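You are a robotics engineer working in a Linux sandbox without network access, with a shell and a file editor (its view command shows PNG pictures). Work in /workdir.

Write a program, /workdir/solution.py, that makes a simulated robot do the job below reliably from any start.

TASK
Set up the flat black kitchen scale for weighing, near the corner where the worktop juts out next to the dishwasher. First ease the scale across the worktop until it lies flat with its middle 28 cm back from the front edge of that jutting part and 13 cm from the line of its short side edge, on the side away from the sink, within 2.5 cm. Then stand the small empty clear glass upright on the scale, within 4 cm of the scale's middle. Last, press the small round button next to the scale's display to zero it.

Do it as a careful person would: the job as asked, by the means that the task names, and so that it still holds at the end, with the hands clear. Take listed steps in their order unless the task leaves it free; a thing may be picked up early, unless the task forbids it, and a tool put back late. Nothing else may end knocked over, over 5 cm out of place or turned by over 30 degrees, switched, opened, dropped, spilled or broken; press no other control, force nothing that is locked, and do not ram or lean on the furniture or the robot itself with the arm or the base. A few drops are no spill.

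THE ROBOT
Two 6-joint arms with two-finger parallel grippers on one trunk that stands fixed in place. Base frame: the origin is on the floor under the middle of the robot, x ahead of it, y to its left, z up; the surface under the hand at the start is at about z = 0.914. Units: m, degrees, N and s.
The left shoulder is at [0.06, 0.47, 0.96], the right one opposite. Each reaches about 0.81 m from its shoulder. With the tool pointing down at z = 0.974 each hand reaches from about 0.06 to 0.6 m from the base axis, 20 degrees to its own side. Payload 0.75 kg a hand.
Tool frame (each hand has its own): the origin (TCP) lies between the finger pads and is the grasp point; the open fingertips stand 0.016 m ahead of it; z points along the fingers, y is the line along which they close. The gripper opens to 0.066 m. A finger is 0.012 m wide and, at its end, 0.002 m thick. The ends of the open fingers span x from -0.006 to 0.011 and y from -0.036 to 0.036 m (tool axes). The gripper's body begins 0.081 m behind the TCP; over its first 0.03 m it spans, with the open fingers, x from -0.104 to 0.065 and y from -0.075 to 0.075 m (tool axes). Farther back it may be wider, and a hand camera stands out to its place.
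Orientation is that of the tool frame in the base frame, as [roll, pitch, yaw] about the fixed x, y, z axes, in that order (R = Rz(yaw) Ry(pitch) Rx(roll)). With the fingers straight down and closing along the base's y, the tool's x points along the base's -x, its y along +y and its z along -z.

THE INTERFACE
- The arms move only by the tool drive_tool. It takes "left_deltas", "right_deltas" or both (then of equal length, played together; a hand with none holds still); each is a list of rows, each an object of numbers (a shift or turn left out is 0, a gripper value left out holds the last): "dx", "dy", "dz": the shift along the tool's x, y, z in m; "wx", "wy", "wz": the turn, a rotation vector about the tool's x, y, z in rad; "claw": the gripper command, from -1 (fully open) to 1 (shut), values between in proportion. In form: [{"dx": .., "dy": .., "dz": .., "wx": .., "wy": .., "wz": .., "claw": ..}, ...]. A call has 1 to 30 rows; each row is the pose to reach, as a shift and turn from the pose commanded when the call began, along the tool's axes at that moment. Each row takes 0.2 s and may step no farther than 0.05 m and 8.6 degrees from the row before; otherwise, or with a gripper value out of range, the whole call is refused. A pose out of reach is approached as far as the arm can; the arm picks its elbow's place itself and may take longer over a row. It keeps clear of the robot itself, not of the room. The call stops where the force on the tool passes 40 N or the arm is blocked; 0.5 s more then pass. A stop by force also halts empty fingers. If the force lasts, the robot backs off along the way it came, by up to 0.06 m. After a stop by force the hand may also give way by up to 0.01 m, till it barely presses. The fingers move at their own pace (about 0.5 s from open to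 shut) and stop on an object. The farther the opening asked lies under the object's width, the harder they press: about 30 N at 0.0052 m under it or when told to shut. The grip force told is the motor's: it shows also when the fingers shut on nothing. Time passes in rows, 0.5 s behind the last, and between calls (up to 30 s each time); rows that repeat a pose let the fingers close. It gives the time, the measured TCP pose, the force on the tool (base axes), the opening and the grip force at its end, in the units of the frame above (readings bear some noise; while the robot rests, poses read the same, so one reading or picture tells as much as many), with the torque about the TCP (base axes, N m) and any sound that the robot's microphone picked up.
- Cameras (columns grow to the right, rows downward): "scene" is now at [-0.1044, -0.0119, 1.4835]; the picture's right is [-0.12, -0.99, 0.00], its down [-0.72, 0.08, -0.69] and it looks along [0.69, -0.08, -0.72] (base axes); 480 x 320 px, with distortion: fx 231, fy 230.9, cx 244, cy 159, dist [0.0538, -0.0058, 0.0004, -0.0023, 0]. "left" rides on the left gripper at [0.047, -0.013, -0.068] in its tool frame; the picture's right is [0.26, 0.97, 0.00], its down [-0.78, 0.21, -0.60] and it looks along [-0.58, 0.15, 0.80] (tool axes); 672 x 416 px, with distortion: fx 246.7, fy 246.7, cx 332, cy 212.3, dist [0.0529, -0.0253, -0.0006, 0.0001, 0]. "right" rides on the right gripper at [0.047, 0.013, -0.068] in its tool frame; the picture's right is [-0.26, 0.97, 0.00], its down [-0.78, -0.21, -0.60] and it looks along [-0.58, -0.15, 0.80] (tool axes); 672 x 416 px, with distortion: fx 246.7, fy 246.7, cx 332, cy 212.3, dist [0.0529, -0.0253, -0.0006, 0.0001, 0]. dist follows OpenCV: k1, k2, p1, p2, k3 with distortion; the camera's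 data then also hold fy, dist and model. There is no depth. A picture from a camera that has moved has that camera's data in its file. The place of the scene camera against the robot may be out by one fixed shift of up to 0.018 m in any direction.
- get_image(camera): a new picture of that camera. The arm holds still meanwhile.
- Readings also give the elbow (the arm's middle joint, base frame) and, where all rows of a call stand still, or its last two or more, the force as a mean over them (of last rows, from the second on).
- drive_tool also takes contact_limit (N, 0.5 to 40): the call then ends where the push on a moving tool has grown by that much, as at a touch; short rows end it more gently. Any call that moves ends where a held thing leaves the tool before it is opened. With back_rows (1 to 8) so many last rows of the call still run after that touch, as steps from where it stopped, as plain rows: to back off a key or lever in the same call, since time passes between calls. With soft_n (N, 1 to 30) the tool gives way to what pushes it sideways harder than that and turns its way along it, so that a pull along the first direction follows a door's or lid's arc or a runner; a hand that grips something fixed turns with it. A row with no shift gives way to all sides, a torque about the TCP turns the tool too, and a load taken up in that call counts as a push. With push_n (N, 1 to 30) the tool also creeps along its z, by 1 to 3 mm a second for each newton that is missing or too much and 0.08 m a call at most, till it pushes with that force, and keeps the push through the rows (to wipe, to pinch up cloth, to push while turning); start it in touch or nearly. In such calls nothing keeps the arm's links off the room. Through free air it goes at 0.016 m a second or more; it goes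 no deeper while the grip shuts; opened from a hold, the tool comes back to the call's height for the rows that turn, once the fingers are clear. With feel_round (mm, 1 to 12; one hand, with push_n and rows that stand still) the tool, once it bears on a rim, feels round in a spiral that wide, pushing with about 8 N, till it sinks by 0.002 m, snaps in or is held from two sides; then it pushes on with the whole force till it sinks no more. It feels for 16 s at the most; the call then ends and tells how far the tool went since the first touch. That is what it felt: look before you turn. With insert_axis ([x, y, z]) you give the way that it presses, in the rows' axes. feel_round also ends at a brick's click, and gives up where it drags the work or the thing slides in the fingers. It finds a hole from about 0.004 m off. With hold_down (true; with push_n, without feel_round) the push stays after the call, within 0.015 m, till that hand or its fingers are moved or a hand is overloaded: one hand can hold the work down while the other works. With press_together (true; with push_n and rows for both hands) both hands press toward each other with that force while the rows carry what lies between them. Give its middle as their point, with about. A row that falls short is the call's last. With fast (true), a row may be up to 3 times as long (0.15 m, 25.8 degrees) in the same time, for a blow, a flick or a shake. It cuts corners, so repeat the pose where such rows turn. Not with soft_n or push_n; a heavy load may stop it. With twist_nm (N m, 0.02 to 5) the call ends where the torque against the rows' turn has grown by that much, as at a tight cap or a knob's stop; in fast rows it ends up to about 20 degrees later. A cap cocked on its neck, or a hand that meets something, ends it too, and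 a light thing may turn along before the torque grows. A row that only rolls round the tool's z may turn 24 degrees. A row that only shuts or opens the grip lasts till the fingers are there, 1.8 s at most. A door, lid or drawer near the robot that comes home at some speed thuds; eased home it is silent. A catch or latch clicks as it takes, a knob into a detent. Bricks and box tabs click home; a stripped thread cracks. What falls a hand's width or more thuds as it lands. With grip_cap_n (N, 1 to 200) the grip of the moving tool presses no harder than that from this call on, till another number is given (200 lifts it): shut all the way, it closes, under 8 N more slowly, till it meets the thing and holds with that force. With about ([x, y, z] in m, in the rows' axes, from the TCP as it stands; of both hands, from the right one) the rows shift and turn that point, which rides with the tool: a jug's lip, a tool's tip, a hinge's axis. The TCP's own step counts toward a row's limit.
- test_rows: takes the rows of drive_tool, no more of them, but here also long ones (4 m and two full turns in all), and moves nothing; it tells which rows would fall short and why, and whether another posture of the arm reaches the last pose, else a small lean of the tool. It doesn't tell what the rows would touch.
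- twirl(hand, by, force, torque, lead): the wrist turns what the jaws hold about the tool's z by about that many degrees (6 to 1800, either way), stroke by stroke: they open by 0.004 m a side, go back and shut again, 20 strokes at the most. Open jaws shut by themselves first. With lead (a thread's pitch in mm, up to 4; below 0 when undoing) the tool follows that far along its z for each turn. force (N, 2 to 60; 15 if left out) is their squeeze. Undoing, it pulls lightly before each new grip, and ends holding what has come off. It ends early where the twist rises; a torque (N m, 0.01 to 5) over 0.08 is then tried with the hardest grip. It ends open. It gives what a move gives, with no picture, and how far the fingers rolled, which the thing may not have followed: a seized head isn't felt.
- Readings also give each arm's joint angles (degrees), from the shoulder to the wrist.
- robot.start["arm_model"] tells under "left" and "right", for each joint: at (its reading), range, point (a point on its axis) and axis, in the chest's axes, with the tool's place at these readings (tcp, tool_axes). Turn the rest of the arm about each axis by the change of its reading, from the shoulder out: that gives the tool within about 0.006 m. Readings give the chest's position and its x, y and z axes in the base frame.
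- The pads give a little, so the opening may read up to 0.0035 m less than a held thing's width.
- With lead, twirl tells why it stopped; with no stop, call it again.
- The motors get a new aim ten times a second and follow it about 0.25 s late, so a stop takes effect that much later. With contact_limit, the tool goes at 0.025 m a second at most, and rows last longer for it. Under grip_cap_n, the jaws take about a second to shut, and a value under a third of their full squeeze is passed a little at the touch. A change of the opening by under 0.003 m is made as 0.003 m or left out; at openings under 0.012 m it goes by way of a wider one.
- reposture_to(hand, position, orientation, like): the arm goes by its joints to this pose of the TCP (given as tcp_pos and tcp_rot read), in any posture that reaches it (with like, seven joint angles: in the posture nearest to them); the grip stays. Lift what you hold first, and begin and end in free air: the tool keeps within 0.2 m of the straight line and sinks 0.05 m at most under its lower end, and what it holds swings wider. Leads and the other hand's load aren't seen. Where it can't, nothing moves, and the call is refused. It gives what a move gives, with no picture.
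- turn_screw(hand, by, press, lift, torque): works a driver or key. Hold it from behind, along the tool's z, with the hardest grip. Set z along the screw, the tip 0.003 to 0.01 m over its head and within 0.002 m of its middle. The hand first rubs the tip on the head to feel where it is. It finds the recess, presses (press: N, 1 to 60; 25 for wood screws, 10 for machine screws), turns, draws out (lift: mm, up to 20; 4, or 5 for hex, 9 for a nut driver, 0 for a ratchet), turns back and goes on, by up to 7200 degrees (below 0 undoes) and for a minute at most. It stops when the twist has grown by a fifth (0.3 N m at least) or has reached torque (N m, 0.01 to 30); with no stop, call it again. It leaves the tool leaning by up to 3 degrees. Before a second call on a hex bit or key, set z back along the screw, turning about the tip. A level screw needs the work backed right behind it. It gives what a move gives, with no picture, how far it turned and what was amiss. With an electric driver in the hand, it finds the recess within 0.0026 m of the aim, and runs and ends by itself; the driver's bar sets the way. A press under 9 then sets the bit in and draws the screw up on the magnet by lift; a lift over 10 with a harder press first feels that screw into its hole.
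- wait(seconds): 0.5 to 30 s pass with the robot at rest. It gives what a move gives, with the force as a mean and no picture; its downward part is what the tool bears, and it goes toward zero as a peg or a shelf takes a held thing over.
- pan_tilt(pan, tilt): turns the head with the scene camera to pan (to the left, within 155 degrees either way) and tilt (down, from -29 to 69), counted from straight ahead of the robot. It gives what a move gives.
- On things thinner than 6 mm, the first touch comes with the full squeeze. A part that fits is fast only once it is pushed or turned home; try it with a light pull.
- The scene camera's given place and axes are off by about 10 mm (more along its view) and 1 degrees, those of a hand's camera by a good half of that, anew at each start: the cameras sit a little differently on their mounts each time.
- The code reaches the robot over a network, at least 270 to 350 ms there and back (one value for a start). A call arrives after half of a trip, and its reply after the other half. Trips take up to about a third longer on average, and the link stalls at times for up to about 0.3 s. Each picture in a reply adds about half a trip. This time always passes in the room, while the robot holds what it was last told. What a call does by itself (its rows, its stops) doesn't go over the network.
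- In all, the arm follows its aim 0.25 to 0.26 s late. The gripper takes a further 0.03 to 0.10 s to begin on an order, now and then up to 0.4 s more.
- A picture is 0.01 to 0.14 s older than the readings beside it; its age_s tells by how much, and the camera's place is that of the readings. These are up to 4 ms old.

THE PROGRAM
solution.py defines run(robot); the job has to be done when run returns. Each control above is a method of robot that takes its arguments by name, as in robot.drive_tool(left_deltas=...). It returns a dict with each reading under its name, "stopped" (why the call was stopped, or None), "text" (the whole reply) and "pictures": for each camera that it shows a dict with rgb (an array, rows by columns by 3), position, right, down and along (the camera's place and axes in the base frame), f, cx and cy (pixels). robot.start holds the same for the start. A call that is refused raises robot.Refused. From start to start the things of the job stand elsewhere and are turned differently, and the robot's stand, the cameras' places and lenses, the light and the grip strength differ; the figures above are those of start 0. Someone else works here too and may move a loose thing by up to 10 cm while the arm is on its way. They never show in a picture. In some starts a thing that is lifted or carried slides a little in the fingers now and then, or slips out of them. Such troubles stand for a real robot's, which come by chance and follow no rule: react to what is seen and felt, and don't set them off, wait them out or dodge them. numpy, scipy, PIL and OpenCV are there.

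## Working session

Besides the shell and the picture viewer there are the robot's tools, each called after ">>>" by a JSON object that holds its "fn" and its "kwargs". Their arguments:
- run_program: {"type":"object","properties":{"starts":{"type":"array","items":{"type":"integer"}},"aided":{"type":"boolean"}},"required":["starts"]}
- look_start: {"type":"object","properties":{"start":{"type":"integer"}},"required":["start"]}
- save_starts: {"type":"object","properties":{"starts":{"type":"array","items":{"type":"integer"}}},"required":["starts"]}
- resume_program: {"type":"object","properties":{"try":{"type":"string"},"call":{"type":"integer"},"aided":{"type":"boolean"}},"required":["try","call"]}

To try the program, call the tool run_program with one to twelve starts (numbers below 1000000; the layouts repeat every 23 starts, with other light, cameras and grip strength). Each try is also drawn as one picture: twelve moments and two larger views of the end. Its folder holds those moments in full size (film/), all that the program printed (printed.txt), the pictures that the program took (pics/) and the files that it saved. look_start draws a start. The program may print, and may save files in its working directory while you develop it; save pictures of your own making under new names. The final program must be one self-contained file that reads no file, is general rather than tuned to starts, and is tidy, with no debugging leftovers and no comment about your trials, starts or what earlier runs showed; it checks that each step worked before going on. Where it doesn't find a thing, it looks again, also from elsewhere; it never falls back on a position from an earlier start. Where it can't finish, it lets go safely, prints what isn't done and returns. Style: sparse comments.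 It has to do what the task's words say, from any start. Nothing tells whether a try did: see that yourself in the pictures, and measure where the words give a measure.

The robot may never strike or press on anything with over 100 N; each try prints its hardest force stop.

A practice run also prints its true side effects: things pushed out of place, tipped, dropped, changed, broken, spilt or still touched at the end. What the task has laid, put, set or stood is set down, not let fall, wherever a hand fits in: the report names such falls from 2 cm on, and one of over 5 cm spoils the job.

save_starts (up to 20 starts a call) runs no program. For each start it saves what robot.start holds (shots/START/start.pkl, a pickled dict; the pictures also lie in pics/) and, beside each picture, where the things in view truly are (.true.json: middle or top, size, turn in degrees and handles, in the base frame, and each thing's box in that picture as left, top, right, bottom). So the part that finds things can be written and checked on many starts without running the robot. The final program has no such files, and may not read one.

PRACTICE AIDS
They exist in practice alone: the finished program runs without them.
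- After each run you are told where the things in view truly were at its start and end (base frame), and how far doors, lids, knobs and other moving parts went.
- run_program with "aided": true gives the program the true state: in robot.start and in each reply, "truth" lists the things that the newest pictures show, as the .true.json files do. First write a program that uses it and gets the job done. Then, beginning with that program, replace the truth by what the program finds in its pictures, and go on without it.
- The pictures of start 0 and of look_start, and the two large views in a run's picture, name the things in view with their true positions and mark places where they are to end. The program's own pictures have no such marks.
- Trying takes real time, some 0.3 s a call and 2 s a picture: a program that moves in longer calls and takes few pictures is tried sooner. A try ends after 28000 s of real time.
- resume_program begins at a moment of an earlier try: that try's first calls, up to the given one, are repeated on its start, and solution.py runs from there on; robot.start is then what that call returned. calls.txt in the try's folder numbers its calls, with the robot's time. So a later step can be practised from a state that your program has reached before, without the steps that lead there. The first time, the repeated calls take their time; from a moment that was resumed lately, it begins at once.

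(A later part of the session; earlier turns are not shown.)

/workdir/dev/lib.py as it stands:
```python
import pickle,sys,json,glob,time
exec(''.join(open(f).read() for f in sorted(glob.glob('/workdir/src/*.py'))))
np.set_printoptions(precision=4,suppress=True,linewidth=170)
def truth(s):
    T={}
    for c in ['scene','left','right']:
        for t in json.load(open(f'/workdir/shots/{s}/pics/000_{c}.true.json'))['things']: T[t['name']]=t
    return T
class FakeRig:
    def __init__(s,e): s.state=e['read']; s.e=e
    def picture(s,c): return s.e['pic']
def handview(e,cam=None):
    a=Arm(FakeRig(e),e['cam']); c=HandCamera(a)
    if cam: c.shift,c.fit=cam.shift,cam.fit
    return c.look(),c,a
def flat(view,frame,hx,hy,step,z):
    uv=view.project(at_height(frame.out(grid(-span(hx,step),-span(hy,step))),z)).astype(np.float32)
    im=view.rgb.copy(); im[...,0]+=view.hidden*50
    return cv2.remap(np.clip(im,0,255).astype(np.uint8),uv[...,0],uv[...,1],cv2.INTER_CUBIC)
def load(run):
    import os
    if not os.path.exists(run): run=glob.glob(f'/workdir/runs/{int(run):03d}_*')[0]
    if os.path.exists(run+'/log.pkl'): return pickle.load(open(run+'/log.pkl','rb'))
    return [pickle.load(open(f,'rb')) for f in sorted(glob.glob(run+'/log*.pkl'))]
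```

>>> {"fn": "run_program", "kwargs": {"starts": [200,201,202,203,204,205,206,207,208,209,210,211], "aided": false}}

```text
start 200: the program ran to its end; ended at 261 s after 146 calls; force stops 0; side effects: none; picture: runs/044_start200/film.png
truly, at the start (base frame, m): kitchen scale middle [0.38, -0.073, 0.923], turned -90.0 degrees; near end of the bench top [0.705, -0.045, 0.914], turned -90.0 degrees; juice glass middle [0.626, 0.155, 0.952], turned -81.0 degrees; kitchen scale tare button middle [0.294, -0.128, 0.933], slid to -0.0 (shut 0.0, open 0.002); dishwasher start button middle [0.427, 0.182, 0.808], slid to -0.0 (shut 0.0, open 0.003); dishwasher quick button middle [0.427, 0.24, 0.808], slid to -0.0 (shut 0.0, open 0.003); dishwasher power button middle [0.427, 0.298, 0.808], slid to -0.0 (shut 0.0, open 0.003); used dinner plate middle [0.665, -0.36, 0.926], turned -90.0 degrees
truly, at the end (base frame, m): kitchen scale middle [0.554, -0.118, 0.923], turned -89.0 degrees; near end of the bench top [0.705, -0.045, 0.914], turned -90.0 degrees; juice glass middle [0.566, -0.101, 0.97], turned -117.0 degrees; salad spinner bowl middle [0.638, 0.442, 0.984], turned -90.0 degrees; salad spinner basket middle [0.638, 0.442, 0.977], turned -90.0 degrees; dishwasher power button middle [0.427, 0.298, 0.808], slid to -0.0 (shut 0.0, open 0.003); used cereal bowl middle [0.61, -0.6, 0.948], turned -90.0 degrees; striped tea towel middle [0.528, 0.698, 0.929], its own corners [[0.557, 0.805, 0.843], [0.364, 0.665, 0.861], [0.561, 0.6, 0.921], [0.426, 0.711, 0.941]], 25% lying open; dishwasher quick button middle [0.427, 0.24, 0.808], slid to -0.0 (shut 0.0, open 0.003); used dinner plate middle [0.665, -0.36, 0.926], turned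 -90.0 degrees
truly, parts that move: kitchen scale tare button slides from 0 (shut) to 2 (open) mm: -0 at the start, -0 to 2 on the way, -0 at the end; dishwasher start button slides from 0 (shut) to 3 (open) mm: -0 at the start, -0 to -0 on the way, -0 at the end; dishwasher quick button slides from 0 (shut) to 3 (open) mm: -0 at the start, -0 to -0 on the way, -0 at the end; dishwasher power button slides from 0 (shut) to 3 (open) mm: -0 at the start, -0 to -0 on the way, -0 at the end; cutlery drawer slides from 0 (shut) to 590 (open) mm: 0 at the start, 0 to 0 on the way, 0 at the end; utensil drawer slides from 0 (shut) to 590 (open) mm: 0 at the start, 0 to 0 on the way, 0 at the end; spray trigger turns from 0 (shut) to 22 (open) degrees: -0 at the start, -0 to -0 on the way, -0 at the end
Done: the scale lies at its place, the glass stands on it and the display reads zero.

start 201: the program ran to its end; ended at 463 s after 257 calls; force stops 0; side effects: none; picture: runs/044_start201/film.png
truly, at the start (base frame, m): kitchen scale middle [0.321, -0.122, 0.923], turned -90.0 degrees; near end of the bench top [0.655, -0.095, 0.914], turned -90.0 degrees; juice glass middle [0.563, 0.086, 0.952], turned 68.0 degrees; kitchen scale tare button middle [0.235, -0.177, 0.933], slid to -0.0 (shut 0.0, open 0.002); dishwasher start button middle [0.377, 0.132, 0.808], slid to -0.0 (shut 0.0, open 0.003); dishwasher quick button middle [0.377, 0.19, 0.808], slid to -0.0 (shut 0.0, open 0.003); dishwasher power button middle [0.377, 0.248, 0.808], slid to -0.0 (shut 0.0, open 0.003); spray trigger middle [0.715, 0.115, 1.144], turned to -0.0 degrees (shut 0.0, open 22.0); used dinner plate middle [0.615, -0.41, 0.926], turned -90.0 degrees
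truly, at the end (base frame, m): kitchen scale middle [0.499, -0.152, 0.923], turned -58.0 degrees; near end of the bench top [0.655, -0.095, 0.914], turned -90.0 degrees; juice glass middle [0.495, -0.132, 0.97], turned 31.0 degrees; salad spinner bowl middle [0.588, 0.392, 0.984], turned -90.0 degrees; salad spinner basket middle [0.588, 0.392, 0.977], turned -90.0 degrees; striped tea towel middle [0.478, 0.648, 0.929], its own corners [[0.507, 0.755, 0.843], [0.314, 0.615, 0.861], [0.511, 0.55, 0.921], [0.376, 0.661, 0.941]], 25% lying open; used dinner plate middle [0.615, -0.41, 0.926], turned -90.0 degrees; used cereal bowl middle [0.56, -0.65, 0.948], turned -90.0 degrees; dishwasher power button middle [0.377, 0.248, 0.808], slid to -0.0 (shut 0.0, open 0.003); frying pan middle [0.699, 0.47, 0.986], turned 77.0 degrees; dishwasher quick button middle [0.377, 0.19, 0.808], slid to -0.0 (shut 0.0, open 0.003); printed drying mat middle [0.666, 0.453, 0.917], turned -90.0 degrees
truly, parts that move: kitchen scale tare button slides from 0 (shut) to 2 (open) mm: -0 at the start, -0 to 2 on the way, -0 at the end; dishwasher start button slides from 0 (shut) to 3 (open) mm: -0 at the start, -0 to -0 on the way, -0 at the end; dishwasher quick button slides from 0 (shut) to 3 (open) mm: -0 at the start, -0 to -0 on the way, -0 at the end; dishwasher power button slides from 0 (shut) to 3 (open) mm: -0 at the start, -0 to -0 on the way, -0 at the end; spray trigger turns from 0 (shut) to 22 (open) degrees: -0 at the start, -0 to -0 on the way, -0 at the end; cutlery drawer slides from 0 (shut) to 590 (open) mm: 0 at the start, 0 to 0 on the way, 0 at the end; utensil drawer slides from 0 (shut) to 590 (open) mm: 0 at the start, 0 to 0 on the way, 0 at the end
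Done: the scale lies at its place, the glass stands on it and the display reads zero.

start 202: the program ran to its end; ended at 237 s after 137 calls; force stops 0; side effects: none; picture: runs/044_start202/film.png
truly, at the start (base frame, m): kitchen scale middle [0.325, -0.061, 0.923], turned -90.0 degrees; near end of the bench top [0.655, -0.045, 0.914], turned -90.0 degrees; juice glass middle [0.504, 0.153, 0.952], turned -134.0 degrees; kitchen scale tare button middle [0.239, -0.116, 0.933], slid to -0.0 (shut 0.0, open 0.002); dishwasher start button middle [0.377, 0.182, 0.808], slid to -0.0 (shut 0.0, open 0.003); dishwasher quick button middle [0.377, 0.24, 0.808], slid to -0.0 (shut 0.0, open 0.003); dishwasher power button middle [0.377, 0.298, 0.808], slid to -0.0 (shut 0.0, open 0.003); used dinner plate middle [0.615, -0.36, 0.926], turned -90.0 degrees; cutlery drawer middle [0.526, -0.289, 0.751], slid to 0.0 (shut 0.0, open 0.59)
truly, at the end (base frame, m): kitchen scale middle [0.509, -0.115, 0.923], turned -90.0 degrees; near end of the bench top [0.655, -0.045, 0.914], turned -90.0 degrees; juice glass middle [0.508, -0.123, 0.97], turned -167.0 degrees; salad spinner bowl middle [0.588, 0.442, 0.984], turned -90.0 degrees; salad spinner basket middle [0.588, 0.442, 0.977], turned -90.0 degrees; used cereal bowl middle [0.56, -0.6, 0.948], turned -90.0 degrees; dishwasher power button middle [0.377, 0.298, 0.808], slid to -0.0 (shut 0.0, open 0.003); striped tea towel middle [0.478, 0.698, 0.929], its own corners [[0.507, 0.805, 0.843], [0.314, 0.666, 0.861], [0.511, 0.6, 0.921], [0.376, 0.711, 0.941]], 25% lying open; used dinner plate middle [0.615, -0.36, 0.926], turned -90.0 degrees; dishwasher quick button middle [0.377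, 0.24, 0.808], slid to -0.0 (shut 0.0, open 0.003); frying pan middle [0.699, 0.52, 0.986], turned 77.0 degrees; printed drying mat middle [0.666, 0.503, 0.917], turned -90.0 degrees; dishwasher start button middle [0.377, 0.182, 0.808], slid to -0.0 (shut 0.0, open 0.003); used coffee mug middle [0.54, -0.76, 0.961], turned -130.0 degrees
truly, parts that move: kitchen scale tare button slides from 0 (shut) to 2 (open) mm: -0 at the start, -0 to 2 on the way, -0 at the end; dishwasher start button slides from 0 (shut) to 3 (open) mm: -0 at the start, -0 to -0 on the way, -0 at the end; dishwasher quick button slides from 0 (shut) to 3 (open) mm: -0 at the start, -0 to -0 on the way, -0 at the end; dishwasher power button slides from 0 (shut) to 3 (open) mm: -0 at the start, -0 to -0 on the way, -0 at the end; cutlery drawer slides from 0 (shut) to 590 (open) mm: 0 at the start, 0 to 0 on the way, 0 at the end; spray trigger turns from 0 (shut) to 22 (open) degrees: -0 at the start, -0 to -0 on the way, -0 at the end; utensil drawer slides from 0 (shut) to 590 (open) mm: 0 at the start, 0 to 0 on the way, 0 at the end
Done: the scale lies at its place, the glass stands on it and the display reads zero.

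start 203: the program ran to its end; ended at 244 s after 138 calls; force stops 0; side effects: none; picture: runs/044_start203/film.png
truly, at the start (base frame, m): kitchen scale middle [0.397, -0.117, 0.923], turned -90.0 degrees; near end of the bench top [0.655, -0.045, 0.914], turned -90.0 degrees; juice glass middle [0.524, 0.133, 0.952], turned -44.0 degrees; kitchen scale tare button middle [0.311, -0.172, 0.933], slid to -0.0 (shut 0.0, open 0.002); dishwasher start button middle [0.377, 0.182, 0.808], slid to -0.0 (shut 0.0, open 0.003); dishwasher quick button middle [0.377, 0.24, 0.808], slid to -0.0 (shut 0.0, open 0.003); used dinner plate middle [0.615, -0.36, 0.926], turned -90.0 degrees; cutlery drawer middle [0.526, -0.289, 0.751], slid to 0.0 (shut 0.0, open 0.59); spray trigger middle [0.715, 0.165, 1.144], turned to -0.0 degrees (shut 0.0, open 22.0)
truly, at the end (base frame, m): kitchen scale middle [0.503, -0.127, 0.923], turned -93.0 degrees; near end of the bench top [0.655, -0.045, 0.914], turned -90.0 degrees; juice glass middle [0.511, -0.122, 0.97], turned -78.0 degrees; salad spinner bowl middle [0.588, 0.442, 0.984], turned -90.0 degrees; salad spinner basket middle [0.588, 0.442, 0.977], turned -90.0 degrees; used cereal bowl middle [0.56, -0.6, 0.948], turned -90.0 degrees; striped tea towel middle [0.478, 0.698, 0.929], its own corners [[0.507, 0.805, 0.843], [0.314, 0.666, 0.861], [0.511, 0.6, 0.921], [0.376, 0.711, 0.941]], 25% lying open; used dinner plate middle [0.615, -0.36, 0.926], turned -90.0 degrees; frying pan middle [0.699, 0.52, 0.986], turned 77.0 degrees; printed drying mat middle [0.666, 0.503, 0.917], turned -90.0 degrees; used coffee mug middle [0.54, -0.76, 0.961], turned -130.0 degrees
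truly, parts that move: kitchen scale tare button slides from 0 (shut) to 2 (open) mm: -0 at the start, -0 to 2 on the way, -0 at the end; dishwasher start button slides from 0 (shut) to 3 (open) mm: -0 at the start, -0 to -0 on the way, -0 at the end; dishwasher quick button slides from 0 (shut) to 3 (open) mm: -0 at the start, -0 to -0 on the way, -0 at the end; cutlery drawer slides from 0 (shut) to 590 (open) mm: 0 at the start, 0 to 0 on the way, 0 at the end; spray trigger turns from 0 (shut) to 22 (open) degrees: -0 at the start, -0 to -0 on the way, -0 at the end; utensil drawer slides from 0 (shut) to 590 (open) mm: 0 at the start, 0 to 0 on the way, 0 at the end
Done: the scale lies at its place, the glass stands on it and the display reads zero.

start 204: the program ran to its end; ended at 320 s after 194 calls; force stops 0; side effects: none; picture: runs/044_start204/film.png
truly, at the start (base frame, m): kitchen scale middle [0.347, -0.187, 0.923], turned -90.0 degrees; near end of the bench top [0.655, -0.045, 0.914], turned -90.0 degrees; juice glass middle [0.541, 0.15, 0.952], turned 16.0 degrees; kitchen scale tare button middle [0.261, -0.242, 0.933], slid to -0.0 (shut 0.0, open 0.002); salad spinner bowl middle [0.588, 0.442, 0.984], turned -90.0 degrees; salad spinner basket middle [0.588, 0.442, 0.977], turned -90.0 degrees; striped tea towel middle [0.478, 0.698, 0.929], its own corners [[0.507, 0.805, 0.843], [0.314, 0.665, 0.861], [0.511, 0.6, 0.921], [0.376, 0.711, 0.941]], 25% lying open; dishwasher power button middle [0.377, 0.298, 0.808], slid to -0.0 (shut 0.0, open 0.003); used dinner plate middle [0.615, -0.36, 0.926], turned -90.0 degrees; dishwasher quick button middle [0.377, 0.24, 0.808], slid to -0.0 (shut 0.0, open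 0.003); frying pan middle [0.699, 0.52, 0.986], turned 77.0 degrees; printed drying mat middle [0.666, 0.503, 0.917], turned -90.0 degrees
truly, at the end (base frame, m): kitchen scale middle [0.505, -0.128, 0.923], turned -92.0 degrees; near end of the bench top [0.655, -0.045, 0.914], turned -90.0 degrees; juice glass middle [0.497, -0.129, 0.97], turned -18.0 degrees; kitchen scale tare button middle [0.417, -0.18, 0.933], slid to -0.0 (shut 0.0, open 0.002); salad spinner bowl middle [0.588, 0.442, 0.984], turned -90.0 degrees; salad spinner basket middle [0.588, 0.442, 0.977], turned -90.0 degrees; used cereal bowl middle [0.56, -0.6, 0.948], turned -90.0 degrees; striped tea towel middle [0.478, 0.698, 0.929], its own corners [[0.507, 0.805, 0.843], [0.314, 0.665, 0.861], [0.511, 0.6, 0.921], [0.376, 0.711, 0.941]], 25% lying open; used dinner plate middle [0.615, -0.36, 0.926], turned -90.0 degrees; frying pan middle [0.699, 0.52, 0.986], turned 77.0 degrees; printed drying mat middle [0.666, 0.503, 0.917], turned -90.0 degrees; used coffee mug middle [0.54, -0.76, 0.961], turned -130.0 degrees
truly, parts that move: kitchen scale tare button slides from 0 (shut) to 2 (open) mm: -0 at the start, -0 to 2 on the way, -0 at the end; dishwasher power button slides from 0 (shut) to 3 (open) mm: -0 at the start, -0 to -0 on the way, -0 at the end; dishwasher quick button slides from 0 (shut) to 3 (open) mm: -0 at the start, -0 to -0 on the way, -0 at the end; dishwasher start button slides from 0 (shut) to 3 (open) mm: -0 at the start, -0 to -0 on the way, -0 at the end; cutlery drawer slides from 0 (shut) to 590 (open) mm: 0 at the start, 0 to 0 on the way, 0 at the end; utensil drawer slides from 0 (shut) to 590 (open) mm: 0 at the start, 0 to 0 on the way, 0 at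 the end; spray trigger turns from 0 (shut) to 22 (open) degrees: -0 at the start, -0 to -0 on the way, -0 at the end
Done: the scale lies at its place, the glass stands on it and the display reads zero.

start 205: the program ran to its end; ended at 428 s after 248 calls; force stops 0; side effects: none; picture: runs/044_start205/film.png
truly, at the start (base frame, m): kitchen scale middle [0.372, -0.164, 0.923], turned -90.0 degrees; near end of the bench top [0.655, -0.095, 0.914], turned -90.0 degrees; juice glass middle [0.507, 0.18, 0.952], turned 173.0 degrees; kitchen scale tare button middle [0.286, -0.219, 0.933], slid to -0.0 (shut 0.0, open 0.002); dishwasher start button middle [0.377, 0.132, 0.808], slid to -0.0 (shut 0.0, open 0.003); dishwasher quick button middle [0.377, 0.19, 0.808], slid to -0.0 (shut 0.0, open 0.003); dishwasher power button middle [0.377, 0.248, 0.808], slid to -0.0 (shut 0.0, open 0.003); used dinner plate middle [0.615, -0.41, 0.926], turned -90.0 degrees; cutlery drawer middle [0.526, -0.339, 0.751], slid to 0.0 (shut 0.0, open 0.59)
truly, at the end (base frame, m): kitchen scale middle [0.501, -0.167, 0.923], turned -90.0 degrees; near end of the bench top [0.655, -0.095, 0.914], turned -90.0 degrees; juice glass middle [0.505, -0.167, 0.97], turned 133.0 degrees; kitchen scale tare button middle [0.414, -0.222, 0.933], slid to -0.0 (shut 0.0, open 0.002); salad spinner bowl middle [0.588, 0.392, 0.984], turned -90.0 degrees; salad spinner basket middle [0.588, 0.392, 0.977], turned -90.0 degrees; striped tea towel middle [0.478, 0.648, 0.929], its own corners [[0.507, 0.755, 0.843], [0.314, 0.616, 0.861], [0.511, 0.55, 0.921], [0.376, 0.661, 0.941]], 25% lying open; used dinner plate middle [0.615, -0.41, 0.926], turned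 -90.0 degrees; used cereal bowl middle [0.56, -0.65, 0.948], turned -90.0 degrees; dishwasher power button middle [0.377, 0.248, 0.808], slid to -0.0 (shut 0.0, open 0.003); frying pan middle [0.699, 0.47, 0.986], turned 77.0 degrees; printed drying mat middle [0.666, 0.453, 0.917], turned -90.0 degrees; dishwasher quick button middle [0.377, 0.19, 0.808], slid to -0.0 (shut 0.0, open 0.003)
truly, parts that move: kitchen scale tare button slides from 0 (shut) to 2 (open) mm: -0 at the start, -0 to 2 on the way, -0 at the end; dishwasher start button slides from 0 (shut) to 3 (open) mm: -0 at the start, -0 to -0 on the way, -0 at the end; dishwasher quick button slides from 0 (shut) to 3 (open) mm: -0 at the start, -0 to -0 on the way, -0 at the end; dishwasher power button slides from 0 (shut) to 3 (open) mm: -0 at the start, -0 to -0 on the way, -0 at the end; cutlery drawer slides from 0 (shut) to 590 (open) mm: 0 at the start, 0 to 0 on the way, 0 at the end; spray trigger turns from 0 (shut) to 22 (open) degrees: -0 at the start, -0 to -0 on the way, -0 at the end; utensil drawer slides from 0 (shut) to 590 (open) mm: 0 at the start, 0 to 0 on the way, 0 at the end
Not done: the scale is not zeroed

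start 206: the program ran to its end; ended at 260 s after 140 calls; force stops 0; side effects: none; picture: runs/044_start206/film.png
truly, at the start (base frame, m): kitchen scale middle [0.365, -0.148, 0.923], turned -90.0 degrees; near end of the bench top [0.655, -0.095, 0.914], turned -90.0 degrees; juice glass middle [0.538, 0.087, 0.952], turned -86.0 degrees; kitchen scale tare button middle [0.279, -0.203, 0.933], slid to -0.0 (shut 0.0, open 0.002); dishwasher start button middle [0.377, 0.132, 0.808], slid to -0.0 (shut 0.0, open 0.003); dishwasher quick button middle [0.377, 0.19, 0.808], slid to -0.0 (shut 0.0, open 0.003); dishwasher power button middle [0.377, 0.248, 0.808], slid to -0.0 (shut 0.0, open 0.003); used dinner plate middle [0.615, -0.41, 0.926], turned -90.0 degrees; cutlery drawer middle [0.526, -0.34, 0.751], slid to 0.0 (shut 0.0, open 0.59); spray trigger middle [0.715, 0.115, 1.144], turned to -0.0 degrees (shut 0.0, open 22.0)
truly, at the end (base frame, m): kitchen scale middle [0.503, -0.17, 0.923], turned -89.0 degrees; near end of the bench top [0.655, -0.095, 0.914], turned -90.0 degrees; juice glass middle [0.498, -0.179, 0.97], turned -76.0 degrees; kitchen scale tare button middle [0.418, -0.227, 0.933], slid to -0.0 (shut 0.0, open 0.002); salad spinner bowl middle [0.588, 0.392, 0.984], turned -90.0 degrees; salad spinner basket middle [0.588, 0.392, 0.977], turned -90.0 degrees; striped tea towel middle [0.478, 0.648, 0.929], its own corners [[0.507, 0.755, 0.843], [0.314, 0.615, 0.861], [0.511, 0.55, 0.921], [0.376, 0.661, 0.941]], 25% lying open; used cereal bowl middle [0.56, -0.65, 0.948], turned -90.0 degrees; used dinner plate middle [0.615, -0.41, 0.926], turned -90.0 degrees; dishwasher power button middle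 [0.377, 0.248, 0.808], slid to -0.0 (shut 0.0, open 0.003); frying pan middle [0.699, 0.47, 0.986], turned 77.0 degrees; printed drying mat middle [0.666, 0.453, 0.917], turned -90.0 degrees; dishwasher quick button middle [0.377, 0.19, 0.808], slid to -0.0 (shut 0.0, open 0.003)
truly, parts that move: kitchen scale tare button slides from 0 (shut) to 2 (open) mm: -0 at the start, -0 to 2 on the way, -0 at the end; dishwasher start button slides from 0 (shut) to 3 (open) mm: -0 at the start, -0 to -0 on the way, -0 at the end; dishwasher quick button slides from 0 (shut) to 3 (open) mm: -0 at the start, -0 to -0 on the way, -0 at the end; dishwasher power button slides from 0 (shut) to 3 (open) mm: -0 at the start, -0 to -0 on the way, -0 at the end; cutlery drawer slides from 0 (shut) to 590 (open) mm: 0 at the start, 0 to 0 on the way, 0 at the end; spray trigger turns from 0 (shut) to 22 (open) degrees: -0 at the start, -0 to -0 on the way, -0 at the end; utensil drawer slides from 0 (shut) to 590 (open) mm: 0 at the start, 0 to 0 on the way, 0 at the end
Done: the scale lies at its place, the glass stands on it and the display reads zero.

start 207: the program ran to its end; ended at 265 s after 159 calls; force stops 0; side effects: none; picture: runs/044_start207/film.png
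truly, at the start (base frame, m): kitchen scale middle [0.443, -0.05, 0.923], turned -90.0 degrees; near end of the bench top [0.655, -0.045, 0.914], turned -90.0 degrees; juice glass middle [0.614, 0.191, 0.952], turned -112.0 degrees; kitchen scale tare button middle [0.357, -0.105, 0.933], slid to -0.0 (shut 0.0, open 0.002); dishwasher quick button middle [0.377, 0.24, 0.808], slid to -0.0 (shut 0.0, open 0.003); dishwasher power button middle [0.377, 0.298, 0.808], slid to -0.0 (shut 0.0, open 0.003); used dinner plate middle [0.615, -0.36, 0.926], turned -90.0 degrees; cutlery drawer middle [0.526, -0.29, 0.751], slid to 0.0 (shut 0.0, open 0.59)
truly, at the end (base frame, m): kitchen scale middle [0.502, -0.119, 0.923], turned -89.0 degrees; near end of the bench top [0.655, -0.045, 0.914], turned -90.0 degrees; juice glass middle [0.51, -0.111, 0.97], turned -154.0 degrees; salad spinner bowl middle [0.588, 0.442, 0.984], turned -90.0 degrees; salad spinner basket middle [0.588, 0.442, 0.977], turned -90.0 degrees; used cereal bowl middle [0.56, -0.6, 0.948], turned -90.0 degrees; striped tea towel middle [0.478, 0.698, 0.929], its own corners [[0.507, 0.805, 0.843], [0.314, 0.665, 0.861], [0.511, 0.6, 0.921], [0.376, 0.711, 0.941]], 25% lying open; used dinner plate middle [0.615, -0.36, 0.926], turned -90.0 degrees; frying pan middle [0.699, 0.52, 0.986], turned 77.0 degrees; used coffee mug middle [0.54, -0.76, 0.961], turned -130.0 degrees; printed drying mat middle [0.666, 0.503, 0.917], turned -90.0 degrees
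truly, parts that move: kitchen scale tare button slides from 0 (shut) to 2 (open) mm: -0 at the start, -0 to 2 on the way, -0 at the end; dishwasher quick button slides from 0 (shut) to 3 (open) mm: -0 at the start, -0 to -0 on the way, -0 at the end; dishwasher power button slides from 0 (shut) to 3 (open) mm: -0 at the start, -0 to -0 on the way, -0 at the end; cutlery drawer slides from 0 (shut) to 590 (open) mm: 0 at the start, 0 to 0 on the way, 0 at the end; spray trigger turns from 0 (shut) to 22 (open) degrees: -0 at the start, -0 to -0 on the way, -0 at the end; utensil drawer slides from 0 (shut) to 590 (open) mm: 0 at the start, 0 to 0 on the way, 0 at the end
Done: the scale lies at its place, the glass stands on it and the display reads zero.

start 208: the program ran to its end; ended at 366 s after 222 calls; force stops 0; side effects: none; picture: runs/044_start208/film.png
truly, at the start (base frame, m): kitchen scale middle [0.364, -0.066, 0.923], turned -90.0 degrees; near end of the bench top [0.655, -0.045, 0.914], turned -90.0 degrees; juice glass middle [0.623, 0.203, 0.952], turned 11.0 degrees; kitchen scale tare button middle [0.278, -0.121, 0.933], slid to -0.0 (shut 0.0, open 0.002); dishwasher start button middle [0.377, 0.182, 0.808], slid to -0.0 (shut 0.0, open 0.003); dishwasher quick button middle [0.377, 0.24, 0.808], slid to -0.0 (shut 0.0, open 0.003); dishwasher power button middle [0.377, 0.298, 0.808], slid to -0.0 (shut 0.0, open 0.003); used dinner plate middle [0.615, -0.36, 0.926], turned -90.0 degrees; cutlery drawer middle [0.526, -0.29, 0.751], slid to 0.0 (shut 0.0, open 0.59)
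truly, at the end (base frame, m): kitchen scale middle [0.502, -0.126, 0.923], turned -91.0 degrees; near end of the bench top [0.655, -0.045, 0.914], turned -90.0 degrees; juice glass middle [0.504, -0.122, 0.97], turned -54.0 degrees; kitchen scale tare button middle [0.415, -0.178, 0.933], slid to -0.0 (shut 0.0, open 0.002); salad spinner bowl middle [0.588, 0.442, 0.984], turned -90.0 degrees; salad spinner basket middle [0.588, 0.442, 0.977], turned -90.0 degrees; used cereal bowl middle [0.56, -0.6, 0.948], turned -90.0 degrees; striped tea towel middle [0.478, 0.698, 0.929], its own corners [[0.507, 0.805, 0.843], [0.314, 0.665, 0.861], [0.511, 0.6, 0.921], [0.376, 0.711, 0.941]], 25% lying open; dishwasher power button middle [0.377, 0.298, 0.808], slid to -0.0 (shut 0.0, open 0.003); used dinner plate middle [0.615, -0.36, 0.926], turned -90.0 degrees; dishwasher quick button middle [0.377, 0.24, 0.808], slid to -0.0 (shut 0.0, open 0.003); frying pan middle [0.699, 0.52, 0.986], turned 77.0 degrees; used coffee mug middle [0.54, -0.76, 0.961], turned -130.0 degrees; dishwasher start button middle [0.377, 0.182, 0.808], slid to -0.0 (shut 0.0, open 0.003); printed drying mat middle [0.666, 0.503, 0.917], turned -90.0 degrees
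truly, parts that move: kitchen scale tare button slides from 0 (shut) to 2 (open) mm: -0 at the start, -0 to 2 on the way, -0 at the end; dishwasher start button slides from 0 (shut) to 3 (open) mm: -0 at the start, -0 to -0 on the way, -0 at the end; dishwasher quick button slides from 0 (shut) to 3 (open) mm: -0 at the start, -0 to -0 on the way, -0 at the end; dishwasher power button slides from 0 (shut) to 3 (open) mm: -0 at the start, -0 to -0 on the way, -0 at the end; cutlery drawer slides from 0 (shut) to 590 (open) mm: 0 at the start, 0 to 0 on the way, 0 at the end; spray trigger turns from 0 (shut) to 22 (open) degrees: -0 at the start, -0 to -0 on the way, -0 at the end; utensil drawer slides from 0 (shut) to 590 (open) mm: 0 at the start, 0 to 0 on the way, 0 at the end; right window crank turns from 0 (shut) to 1440 (open) degrees: 0 at the start, 0 to 0 on the way, 0 at the end
Done: the scale lies at its place, the glass stands on it and the display reads zero.

start 209: the program ran to its end; ended at 297 s after 166 calls; force stops 0; side effects: none; picture: runs/044_start209/film.png
truly, at the start (base frame, m): kitchen scale middle [0.443, -0.077, 0.923], turned -90.0 degrees; near end of the bench top [0.705, -0.045, 0.914], turned -90.0 degrees; juice glass middle [0.63, 0.178, 0.952], turned -132.0 degrees; kitchen scale tare button middle [0.357, -0.132, 0.933], slid to -0.0 (shut 0.0, open 0.002); dishwasher start button middle [0.427, 0.182, 0.808], slid to -0.0 (shut 0.0, open 0.003); dishwasher quick button middle [0.427, 0.24, 0.808], slid to -0.0 (shut 0.0, open 0.003); dishwasher power button middle [0.427, 0.298, 0.808], slid to -0.0 (shut 0.0, open 0.003)
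truly, at the end (base frame, m): kitchen scale middle [0.551, -0.119, 0.923], turned -90.0 degrees; near end of the bench top [0.705, -0.045, 0.914], turned -90.0 degrees; juice glass middle [0.547, -0.125, 0.97], turned -168.0 degrees; salad spinner bowl middle [0.638, 0.442, 0.984], turned -90.0 degrees; salad spinner basket middle [0.638, 0.442, 0.977], turned -90.0 degrees; used cereal bowl middle [0.61, -0.6, 0.948], turned -90.0 degrees; striped tea towel middle [0.528, 0.698, 0.929], its own corners [[0.557, 0.805, 0.843], [0.364, 0.666, 0.861], [0.561, 0.6, 0.921], [0.426, 0.711, 0.941]], 25% lying open; used dinner plate middle [0.665, -0.36, 0.926], turned -90.0 degrees
truly, parts that move: kitchen scale tare button slides from 0 (shut) to 2 (open) mm: -0 at the start, -0 to 2 on the way, -0 at the end; dishwasher start button slides from 0 (shut) to 3 (open) mm: -0 at the start, -0 to -0 on the way, -0 at the end; dishwasher quick button slides from 0 (shut) to 3 (open) mm: -0 at the start, -0 to -0 on the way, -0 at the end; dishwasher power button slides from 0 (shut) to 3 (open) mm: -0 at the start, -0 to -0 on the way, -0 at the end; spray trigger turns from 0 (shut) to 22 (open) degrees: -0 at the start, -0 to -0 on the way, -0 at the end; cutlery drawer slides from 0 (shut) to 590 (open) mm: 0 at the start, 0 to 0 on the way, 0 at the end; utensil drawer slides from 0 (shut) to 590 (open) mm: 0 at the start, 0 to 0 on the way, 0 at the end
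Done: the scale lies at its place, the glass stands on it and the display reads zero.

start 210: the program ran to its end; ended at 348 s after 198 calls; force stops 1, the hardest at 40 N; side effects: none; picture: runs/044_start210/film.png
truly, at the start (base frame, m): kitchen scale middle [0.356, -0.153, 0.923], turned -90.0 degrees; near end of the bench top [0.655, -0.095, 0.914], turned -90.0 degrees; juice glass middle [0.516, 0.135, 0.952], turned -3.0 degrees; kitchen scale tare button middle [0.27, -0.208, 0.933], slid to -0.0 (shut 0.0, open 0.002); dishwasher start button middle [0.377, 0.132, 0.808], slid to -0.0 (shut 0.0, open 0.003); dishwasher quick button middle [0.377, 0.19, 0.808], slid to -0.0 (shut 0.0, open 0.003); used dinner plate middle [0.615, -0.41, 0.926], turned -90.0 degrees; dishwasher power button middle [0.377, 0.248, 0.808], slid to -0.0 (shut 0.0, open 0.003); cutlery drawer middle [0.526, -0.339, 0.751], slid to 0.0 (shut 0.0, open 0.59); used cereal bowl middle [0.56, -0.65, 0.948], turned -90.0 degrees; spray trigger middle [0.715, 0.115, 1.144], turned to -0.0 degrees (shut 0.0, open 22.0)
truly, at the end (base frame, m): kitchen scale middle [0.5, -0.169, 0.923], turned -93.0 degrees; near end of the bench top [0.655, -0.095, 0.914], turned -90.0 degrees; juice glass middle [0.508, -0.166, 0.97], turned -43.0 degrees; salad spinner bowl middle [0.588, 0.392, 0.984], turned -90.0 degrees; salad spinner basket middle [0.588, 0.392, 0.977], turned -90.0 degrees; striped tea towel middle [0.478, 0.648, 0.929], its own corners [[0.507, 0.755, 0.843], [0.314, 0.616, 0.861], [0.511, 0.55, 0.921], [0.376, 0.661, 0.941]], 25% lying open; used dinner plate middle [0.615, -0.41, 0.926], turned -90.0 degrees; used cereal bowl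 middle [0.56, -0.65, 0.948], turned -90.0 degrees; frying pan middle [0.699, 0.47, 0.986], turned 77.0 degrees; printed drying mat middle [0.666, 0.453, 0.917], turned -90.0 degrees
truly, parts that move: kitchen scale tare button slides from 0 (shut) to 2 (open) mm: -0 at the start, -0 to 2 on the way, -0 at the end; dishwasher start button slides from 0 (shut) to 3 (open) mm: -0 at the start, -0 to -0 on the way, -0 at the end; dishwasher quick button slides from 0 (shut) to 3 (open) mm: -0 at the start, -0 to -0 on the way, -0 at the end; dishwasher power button slides from 0 (shut) to 3 (open) mm: -0 at the start, -0 to -0 on the way, -0 at the end; cutlery drawer slides from 0 (shut) to 590 (open) mm: 0 at the start, 0 to 0 on the way, 0 at the end; spray trigger turns from 0 (shut) to 22 (open) degrees: -0 at the start, -0 to -0 on the way, -0 at the end; utensil drawer slides from 0 (shut) to 590 (open) mm: 0 at the start, 0 to 0 on the way, 0 at the end
Done: the scale lies at its place, the glass stands on it and the display reads zero.

start 211: the program ran to its end; ended at 249 s after 159 calls; force stops 0; side effects: none; picture: runs/044_start211/film.png
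truly, at the start (base frame, m): kitchen scale middle [0.379, -0.114, 0.923], turned -90.0 degrees; near end of the bench top [0.655, -0.045, 0.914], turned -90.0 degrees; juice glass middle [0.526, 0.168, 0.952], turned 0.0 degrees; kitchen scale tare button middle [0.293, -0.169, 0.933], slid to -0.0 (shut 0.0, open 0.002); dishwasher start button middle [0.377, 0.182, 0.808], slid to -0.0 (shut 0.0, open 0.003); dishwasher quick button middle [0.377, 0.24, 0.808], slid to -0.0 (shut 0.0, open 0.003); dishwasher power button middle [0.377, 0.298, 0.808], slid to -0.0 (shut 0.0, open 0.003); used dinner plate middle [0.615, -0.36, 0.926], turned -90.0 degrees; cutlery drawer middle [0.526, -0.289, 0.751], slid to 0.0 (shut 0.0, open 0.59); spray trigger middle [0.715, 0.165, 1.144], turned to -0.0 degrees (shut 0.0, open 22.0)
truly, at the end (base frame, m): kitchen scale middle [0.505, -0.126, 0.923], turned -92.0 degrees; near end of the bench top [0.655, -0.045, 0.914], turned -90.0 degrees; juice glass middle [0.506, -0.13, 0.97], turned -36.0 degrees; salad spinner bowl middle [0.588, 0.442, 0.984], turned -90.0 degrees; salad spinner basket middle [0.588, 0.442, 0.977], turned -90.0 degrees; used cereal bowl middle [0.56, -0.6, 0.948], turned -90.0 degrees; striped tea towel middle [0.478, 0.698, 0.929], its own corners [[0.507, 0.805, 0.843], [0.314, 0.666, 0.861], [0.511, 0.6, 0.921], [0.376, 0.711, 0.941]], 25% lying open; used dinner plate middle [0.615, -0.36, 0.926], turned -90.0 degrees; frying pan middle [0.699, 0.52, 0.986], turned 77.0 degrees; printed drying mat middle [0.666, 0.503, 0.917], turned -90.0 degrees; used coffee mug middle [0.54, -0.76, 0.961], turned -130.0 degrees
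truly, parts that move: kitchen scale tare button slides from 0 (shut) to 2 (open) mm: -0 at the start, -0 to 2 on the way, -0 at the end; dishwasher start button slides from 0 (shut) to 3 (open) mm: -0 at the start, -0 to -0 on the way, -0 at the end; dishwasher quick button slides from 0 (shut) to 3 (open) mm: -0 at the start, -0 to -0 on the way, -0 at the end; dishwasher power button slides from 0 (shut) to 3 (open) mm: -0 at the start, -0 to -0 on the way, -0 at the end; cutlery drawer slides from 0 (shut) to 590 (open) mm: 0 at the start, 0 to 0 on the way, 0 at the end; spray trigger turns from 0 (shut) to 22 (open) degrees: -0 at the start, -0 to -0 on the way, -0 at the end; utensil drawer slides from 0 (shut) to 590 (open) mm: 0 at the start, 0 to 0 on the way, 0 at the end
Done: the scale lies at its place, the glass stands on it and the display reads zero.
```

View /workdir/runs/044_start205/film.png

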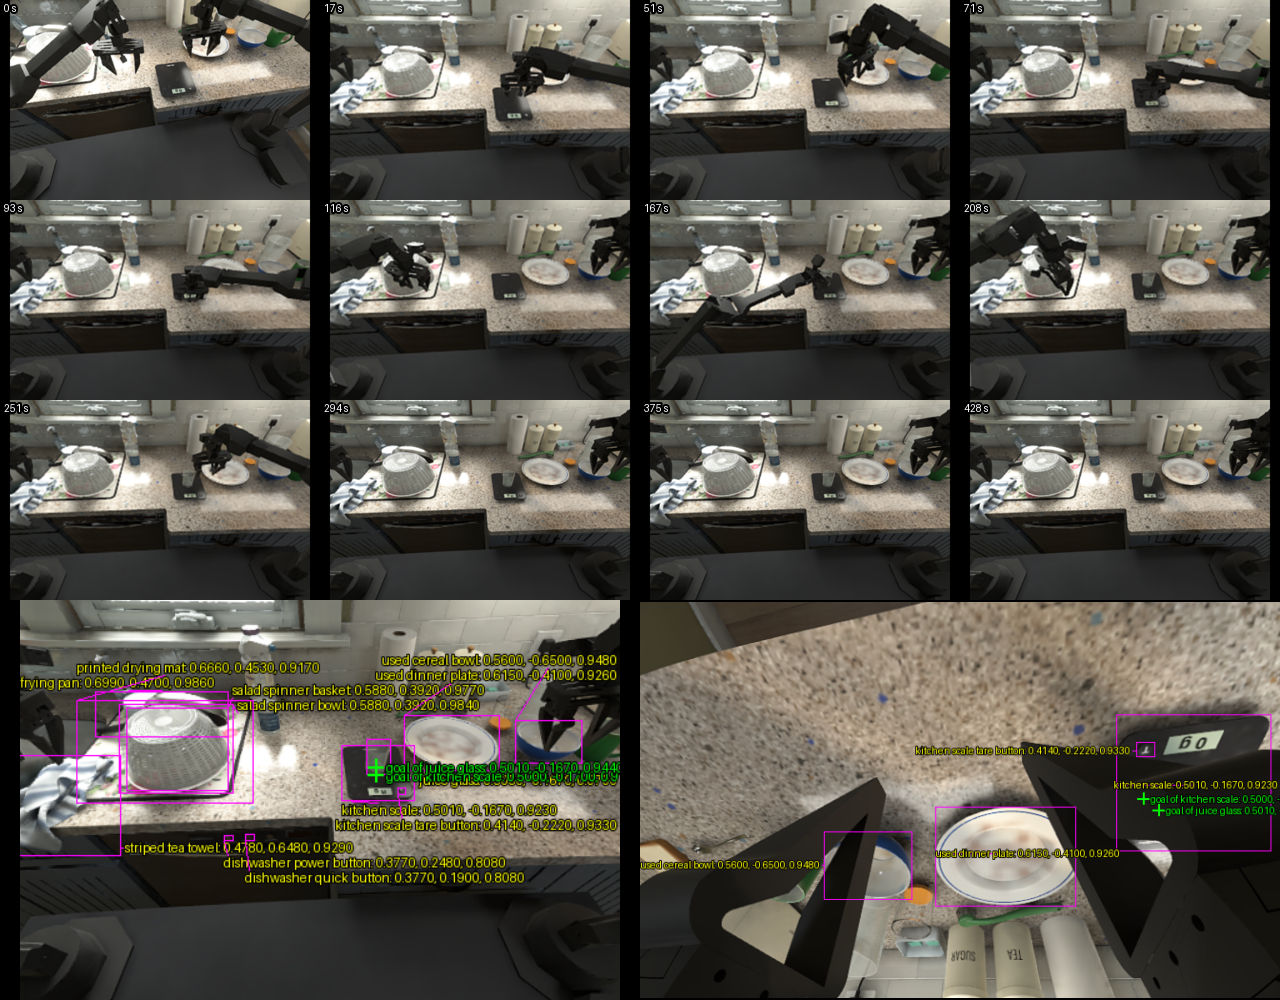

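```bash
cd /workdir; ls runs/044_start205 runs/044_start205/pics | head -120 | tr '\n' ' '; echo; cut -c1-110 runs/044_start205/calls.txt | sed -n '95,250p' | awk '{printf "%s | ", $0} NR%3==0{print ""}' | cut -c1-260; cat dev/show.py
```

```text
runs/044_start205: calls.txt film film.png pics printed.txt solution.py  runs/044_start205/pics: 000_left.json 000_left.png 000_right.json 000_right.png 000_scene.json 000_scene.png 003_right.json 003_right.png 006_scene.json 006_scene.png 009_right.json 009_right.png 013_right.json 013_right.png 046_scene.json 046_scene.png 048_right.json 048_right.png 053_right.json 053_right.png 087_scene.json 087_scene.png 090_left.json 090_left.png 093_left.json 093_left.png 097_left.json 097_left.png 101_left.json 101_left.png 105_left.json 105_left.png 109_left.json 109_left.png 128_scene.json 128_scene.png 147_scene.json 147_scene.png 149_right.json 149_right.png 156_right.json 156_right.png 158_right.json 158_right.png 177_scene.json 177_scene.png 179_right.json 179_right.png 185_right.json 185_right.png 188_right.json 188_right.png 202_scene.json 202_scene.png 204_right.json 204_right.png 209_right.json 209_right.png 211_right.json 211_right.png 227_scene.json 227_scene.png 229_right.json 229_right.png 236_right.json 236_right.png 238_right.json 238_right.png 257_scene.json 257_scene.png 259_right.json 259_right.png 262_right.json 262_right.png 264_right.json 264_right.png 283_scene.json 283_scene.png 285_right.json 285_right.png 
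95 147.4 s drive_tool | 96 149.1 s drive_tool | 97 150.8 s drive_tool | 
98 152.3 s drive_tool | 99 154.4 s drive_tool | 100 159.8 s drive_tool | 
101 166.7 s drive_tool | 102 172.3 s drive_tool | 103 172.6 s get_image | 
104 173.8 s drive_tool | 105 174.9 s drive_tool | 106 176.1 s drive_tool | 
107 177.2 s drive_tool | 108 178.2 s drive_tool | 109 179.3 s drive_tool | 
110 180.3 s drive_tool | 111 181.3 s drive_tool | 112 182.4 s drive_tool | 
113 184.7 s drive_tool | 114 187.4 s drive_tool | 115 194.4 s drive_tool | 
116 201.2 s drive_tool | 117 207.7 s drive_tool | 118 209.7 s reposture_to | 
119 210.0 s get_image | 120 217.8 s drive_tool | 121 218.1 s get_image | 
122 224.8 s drive_tool | 123 226.4 s drive_tool | 124 227.4 s drive_tool | 
125 228.7 s drive_tool | 126 229.8 s drive_tool | 127 230.3 s get_image | 
128 231.8 s drive_tool | 129 232.2 s get_image | 130 235.1 s drive_tool | 
131 236.1 s drive_tool | 132 237.2 s drive_tool | 133 238.2 s drive_tool | 
134 239.2 s drive_tool | 135 240.3 s drive_tool | 136 241.3 s drive_tool | 
137 242.3 s drive_tool | 138 243.3 s drive_tool | 139 244.4 s drive_tool | 
140 245.4 s drive_tool | 141 246.5 s drive_tool | 142 248.5 s drive_tool | 
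143 250.6 s drive_tool | 144 252.4 s drive_tool | 145 254.0 s reposture_to | 
146 254.3 s get_image | 147 261.6 s drive_tool | 148 262.0 s get_image | 
149 269.1 s drive_tool | 150 270.7 s drive_tool | 151 271.7 s drive_tool | 
152 272.7 s drive_tool | 153 273.1 s get_image | 154 275.0 s drive_tool | 
155 276.0 s drive_tool | 156 276.3 s get_image | 157 279.4 s drive_tool | 
158 280.4 s drive_tool | 159 281.4 s drive_tool | 160 282.4 s drive_tool | 
161 283.5 s drive_tool | 162 284.5 s drive_tool | 163 285.6 s drive_tool | 
164 286.6 s drive_tool | 165 288.8 s drive_tool | 166 290.8 s drive_tool | 
167 292.4 s drive_tool | 168 294.0 s reposture_to | 169 294.3 s get_image | 
170 300.7 s drive_tool | 171 301.1 s get_image | 172 308.0 s drive_tool | 
173 309.7 s drive_tool | 174 310.7 s drive_tool | 175 311.1 s get_image | 
176 312.6 s drive_tool | 177 312.9 s get_image | 178 315.8 s drive_tool | 
179 316.8 s drive_tool | 180 317.8 s drive_tool | 181 318.8 s drive_tool | 
182 319.8 s drive_tool | 183 320.8 s drive_tool | 184 321.8 s drive_tool | 
185 322.8 s drive_tool | 186 323.9 s drive_tool | 187 324.9 s drive_tool | 
188 327.0 s drive_tool | 189 329.0 s drive_tool | 190 331.1 s drive_tool | 
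191 332.7 s reposture_to | 192 333.1 s get_image | 193 339.3 s drive_tool | 
194 339.6 s get_image | 195 345.9 s drive_tool | 196 347.6 s drive_tool | 
197 348.6 s drive_tool | 198 349.6 s drive_tool | 199 350.6 s drive_tool | 
200 350.9 s get_image | 201 352.4 s drive_tool | 202 352.7 s get_image | 
203 355.4 s drive_tool | 204 356.5 s drive_tool | 205 357.6 s drive_tool | 
206 358.6 s drive_tool | 207 359.6 s drive_tool | 208 360.6 s drive_tool | 
209 361.6 s drive_tool | 210 362.7 s drive_tool | 211 363.8 s drive_tool | 
212 364.8 s drive_tool | 213 365.8 s drive_tool | 214 366.8 s drive_tool | 
215 367.9 s drive_tool | 216 369.9 s drive_tool | 217 371.9 s drive_tool | 
218 373.5 s drive_tool | 219 375.1 s reposture_to | 220 375.4 s get_image | 
221 381.9 s drive_tool | 222 382.3 s get_image | 223 388.8 s drive_tool | 
224 390.4 s drive_tool | 225 390.7 s get_image | 226 392.4 s drive_tool | 
227 392.7 s get_image | 228 395.7 s drive_tool | 229 396.7 s drive_tool | 
230 397.8 s drive_tool | 231 398.9 s drive_tool | 232 400.0 s drive_tool | 
233 401.1 s drive_tool | 234 402.2 s drive_tool | 235 403.2 s drive_tool | 
236 404.3 s drive_tool | 237 405.3 s drive_tool | 238 406.3 s drive_tool | 
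239 407.3 s drive_tool | 240 408.3 s drive_tool | 241 410.4 s drive_tool | 
242 412.6 s drive_tool | 243 414.3 s drive_tool | 244 415.8 s reposture_to | 
245 416.1 s get_image | 246 422.7 s drive_tool | 247 423.1 s get_image | 
248 428.2 s reposture_to | 
exec(open('/workdir/dev/lib.py').read())
L=load(sys.argv[1])
idx=[int(a) for a in sys.argv[2:]] or range(len(L))
ims=[]
for i in idx:
    e=L[i]; im=e['pic']['rgb']
    if e['cam']!='scene': im=im[::-1,::-1]
    im=cv2.resize(np.ascontiguousarray(im),(672,416) if e['cam']!='scene' else (624,416),interpolation=cv2.INTER_CUBIC)
    im=cv2.copyMakeBorder(im,0,0,0,672-im.shape[1],cv2.BORDER_CONSTANT)
    cv2.putText(im,f"{i} {e['cam']} {e['tag']}",(3,15),0,0.5,(255,0,0),1); ims.append(im)
if len(ims)%2: ims.append(ims[0]*0)
cv2.imwrite('/workdir/pics/v.png',np.vstack([np.hstack(ims[i:i+2]) for i in range(0,len(ims),2)])[:,:,::-1])
```

```bash
cd /workdir; cat runs/044_start205/pics/179_right.json | head -c 900; echo; python3 - <<'E'
import cv2,numpy as np
ims=[cv2.imread(f'runs/044_start205/pics/{n}_right.png')[::-1,::-1] for n in (149,179,204,285)]
cv2.imwrite('pics/v.png',np.vstack([np.hstack(ims[:2]),np.hstack(ims[2:])]))
E
cat dev/lib.py
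```

```text
{"position": [0.293, -0.3073, 1.1558], "right": [-0.5702, 0.8124, 0.1217], "down": [0.4018, 0.1467, 0.9039], "along": [0.7165, 0.5643, -0.41], "f": 246.7, "cx": 332.0, "cy": 212.3, "fy": 246.7, "dist": [0.0529, -0.0253, -0.0006, 0.0001, 0], "model": "radial", "age_s": 0.09}
import pickle,sys,json,glob,time
exec(''.join(open(f).read() for f in sorted(glob.glob('/workdir/src/*.py'))))
np.set_printoptions(precision=4,suppress=True,linewidth=170)
def truth(s):
    T={}
    for c in ['scene','left','right']:
        for t in json.load(open(f'/workdir/shots/{s}/pics/000_{c}.true.json'))['things']: T[t['name']]=t
    return T
class FakeRig:
    def __init__(s,e): s.state=e['read']; s.e=e
    def picture(s,c): return s.e['pic']
def handview(e,cam=None):
    a=Arm(FakeRig(e),e['cam']); c=HandCamera(a)
    if cam: c.shift,c.fit=cam.shift,cam.fit
    return c.look(),c,a
def flat(view,frame,hx,hy,step,z):
    uv=view.project(at_height(frame.out(grid(-span(hx,step),-span(hy,step))),z)).astype(np.float32)
    im=view.rgb.copy(); im[...,0]+=view.hidden*50
    return cv2.remap(np.clip(im,0,255).astype(np.uint8),uv[...,0],uv[...,1],cv2.INTER_CUBIC)
def load(run):
    import os
    if not os.path.exists(run): run=glob.glob(f'/workdir/runs/{int(run):03d}_*')[0]
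    if os.path.exists(run+'/log.pkl'): return pickle.load(open(run+'/log.pkl','rb'))
    return [pickle.load(open(f,'rb')) for f in sorted(glob.glob(run+'/log*.pkl'))]
```

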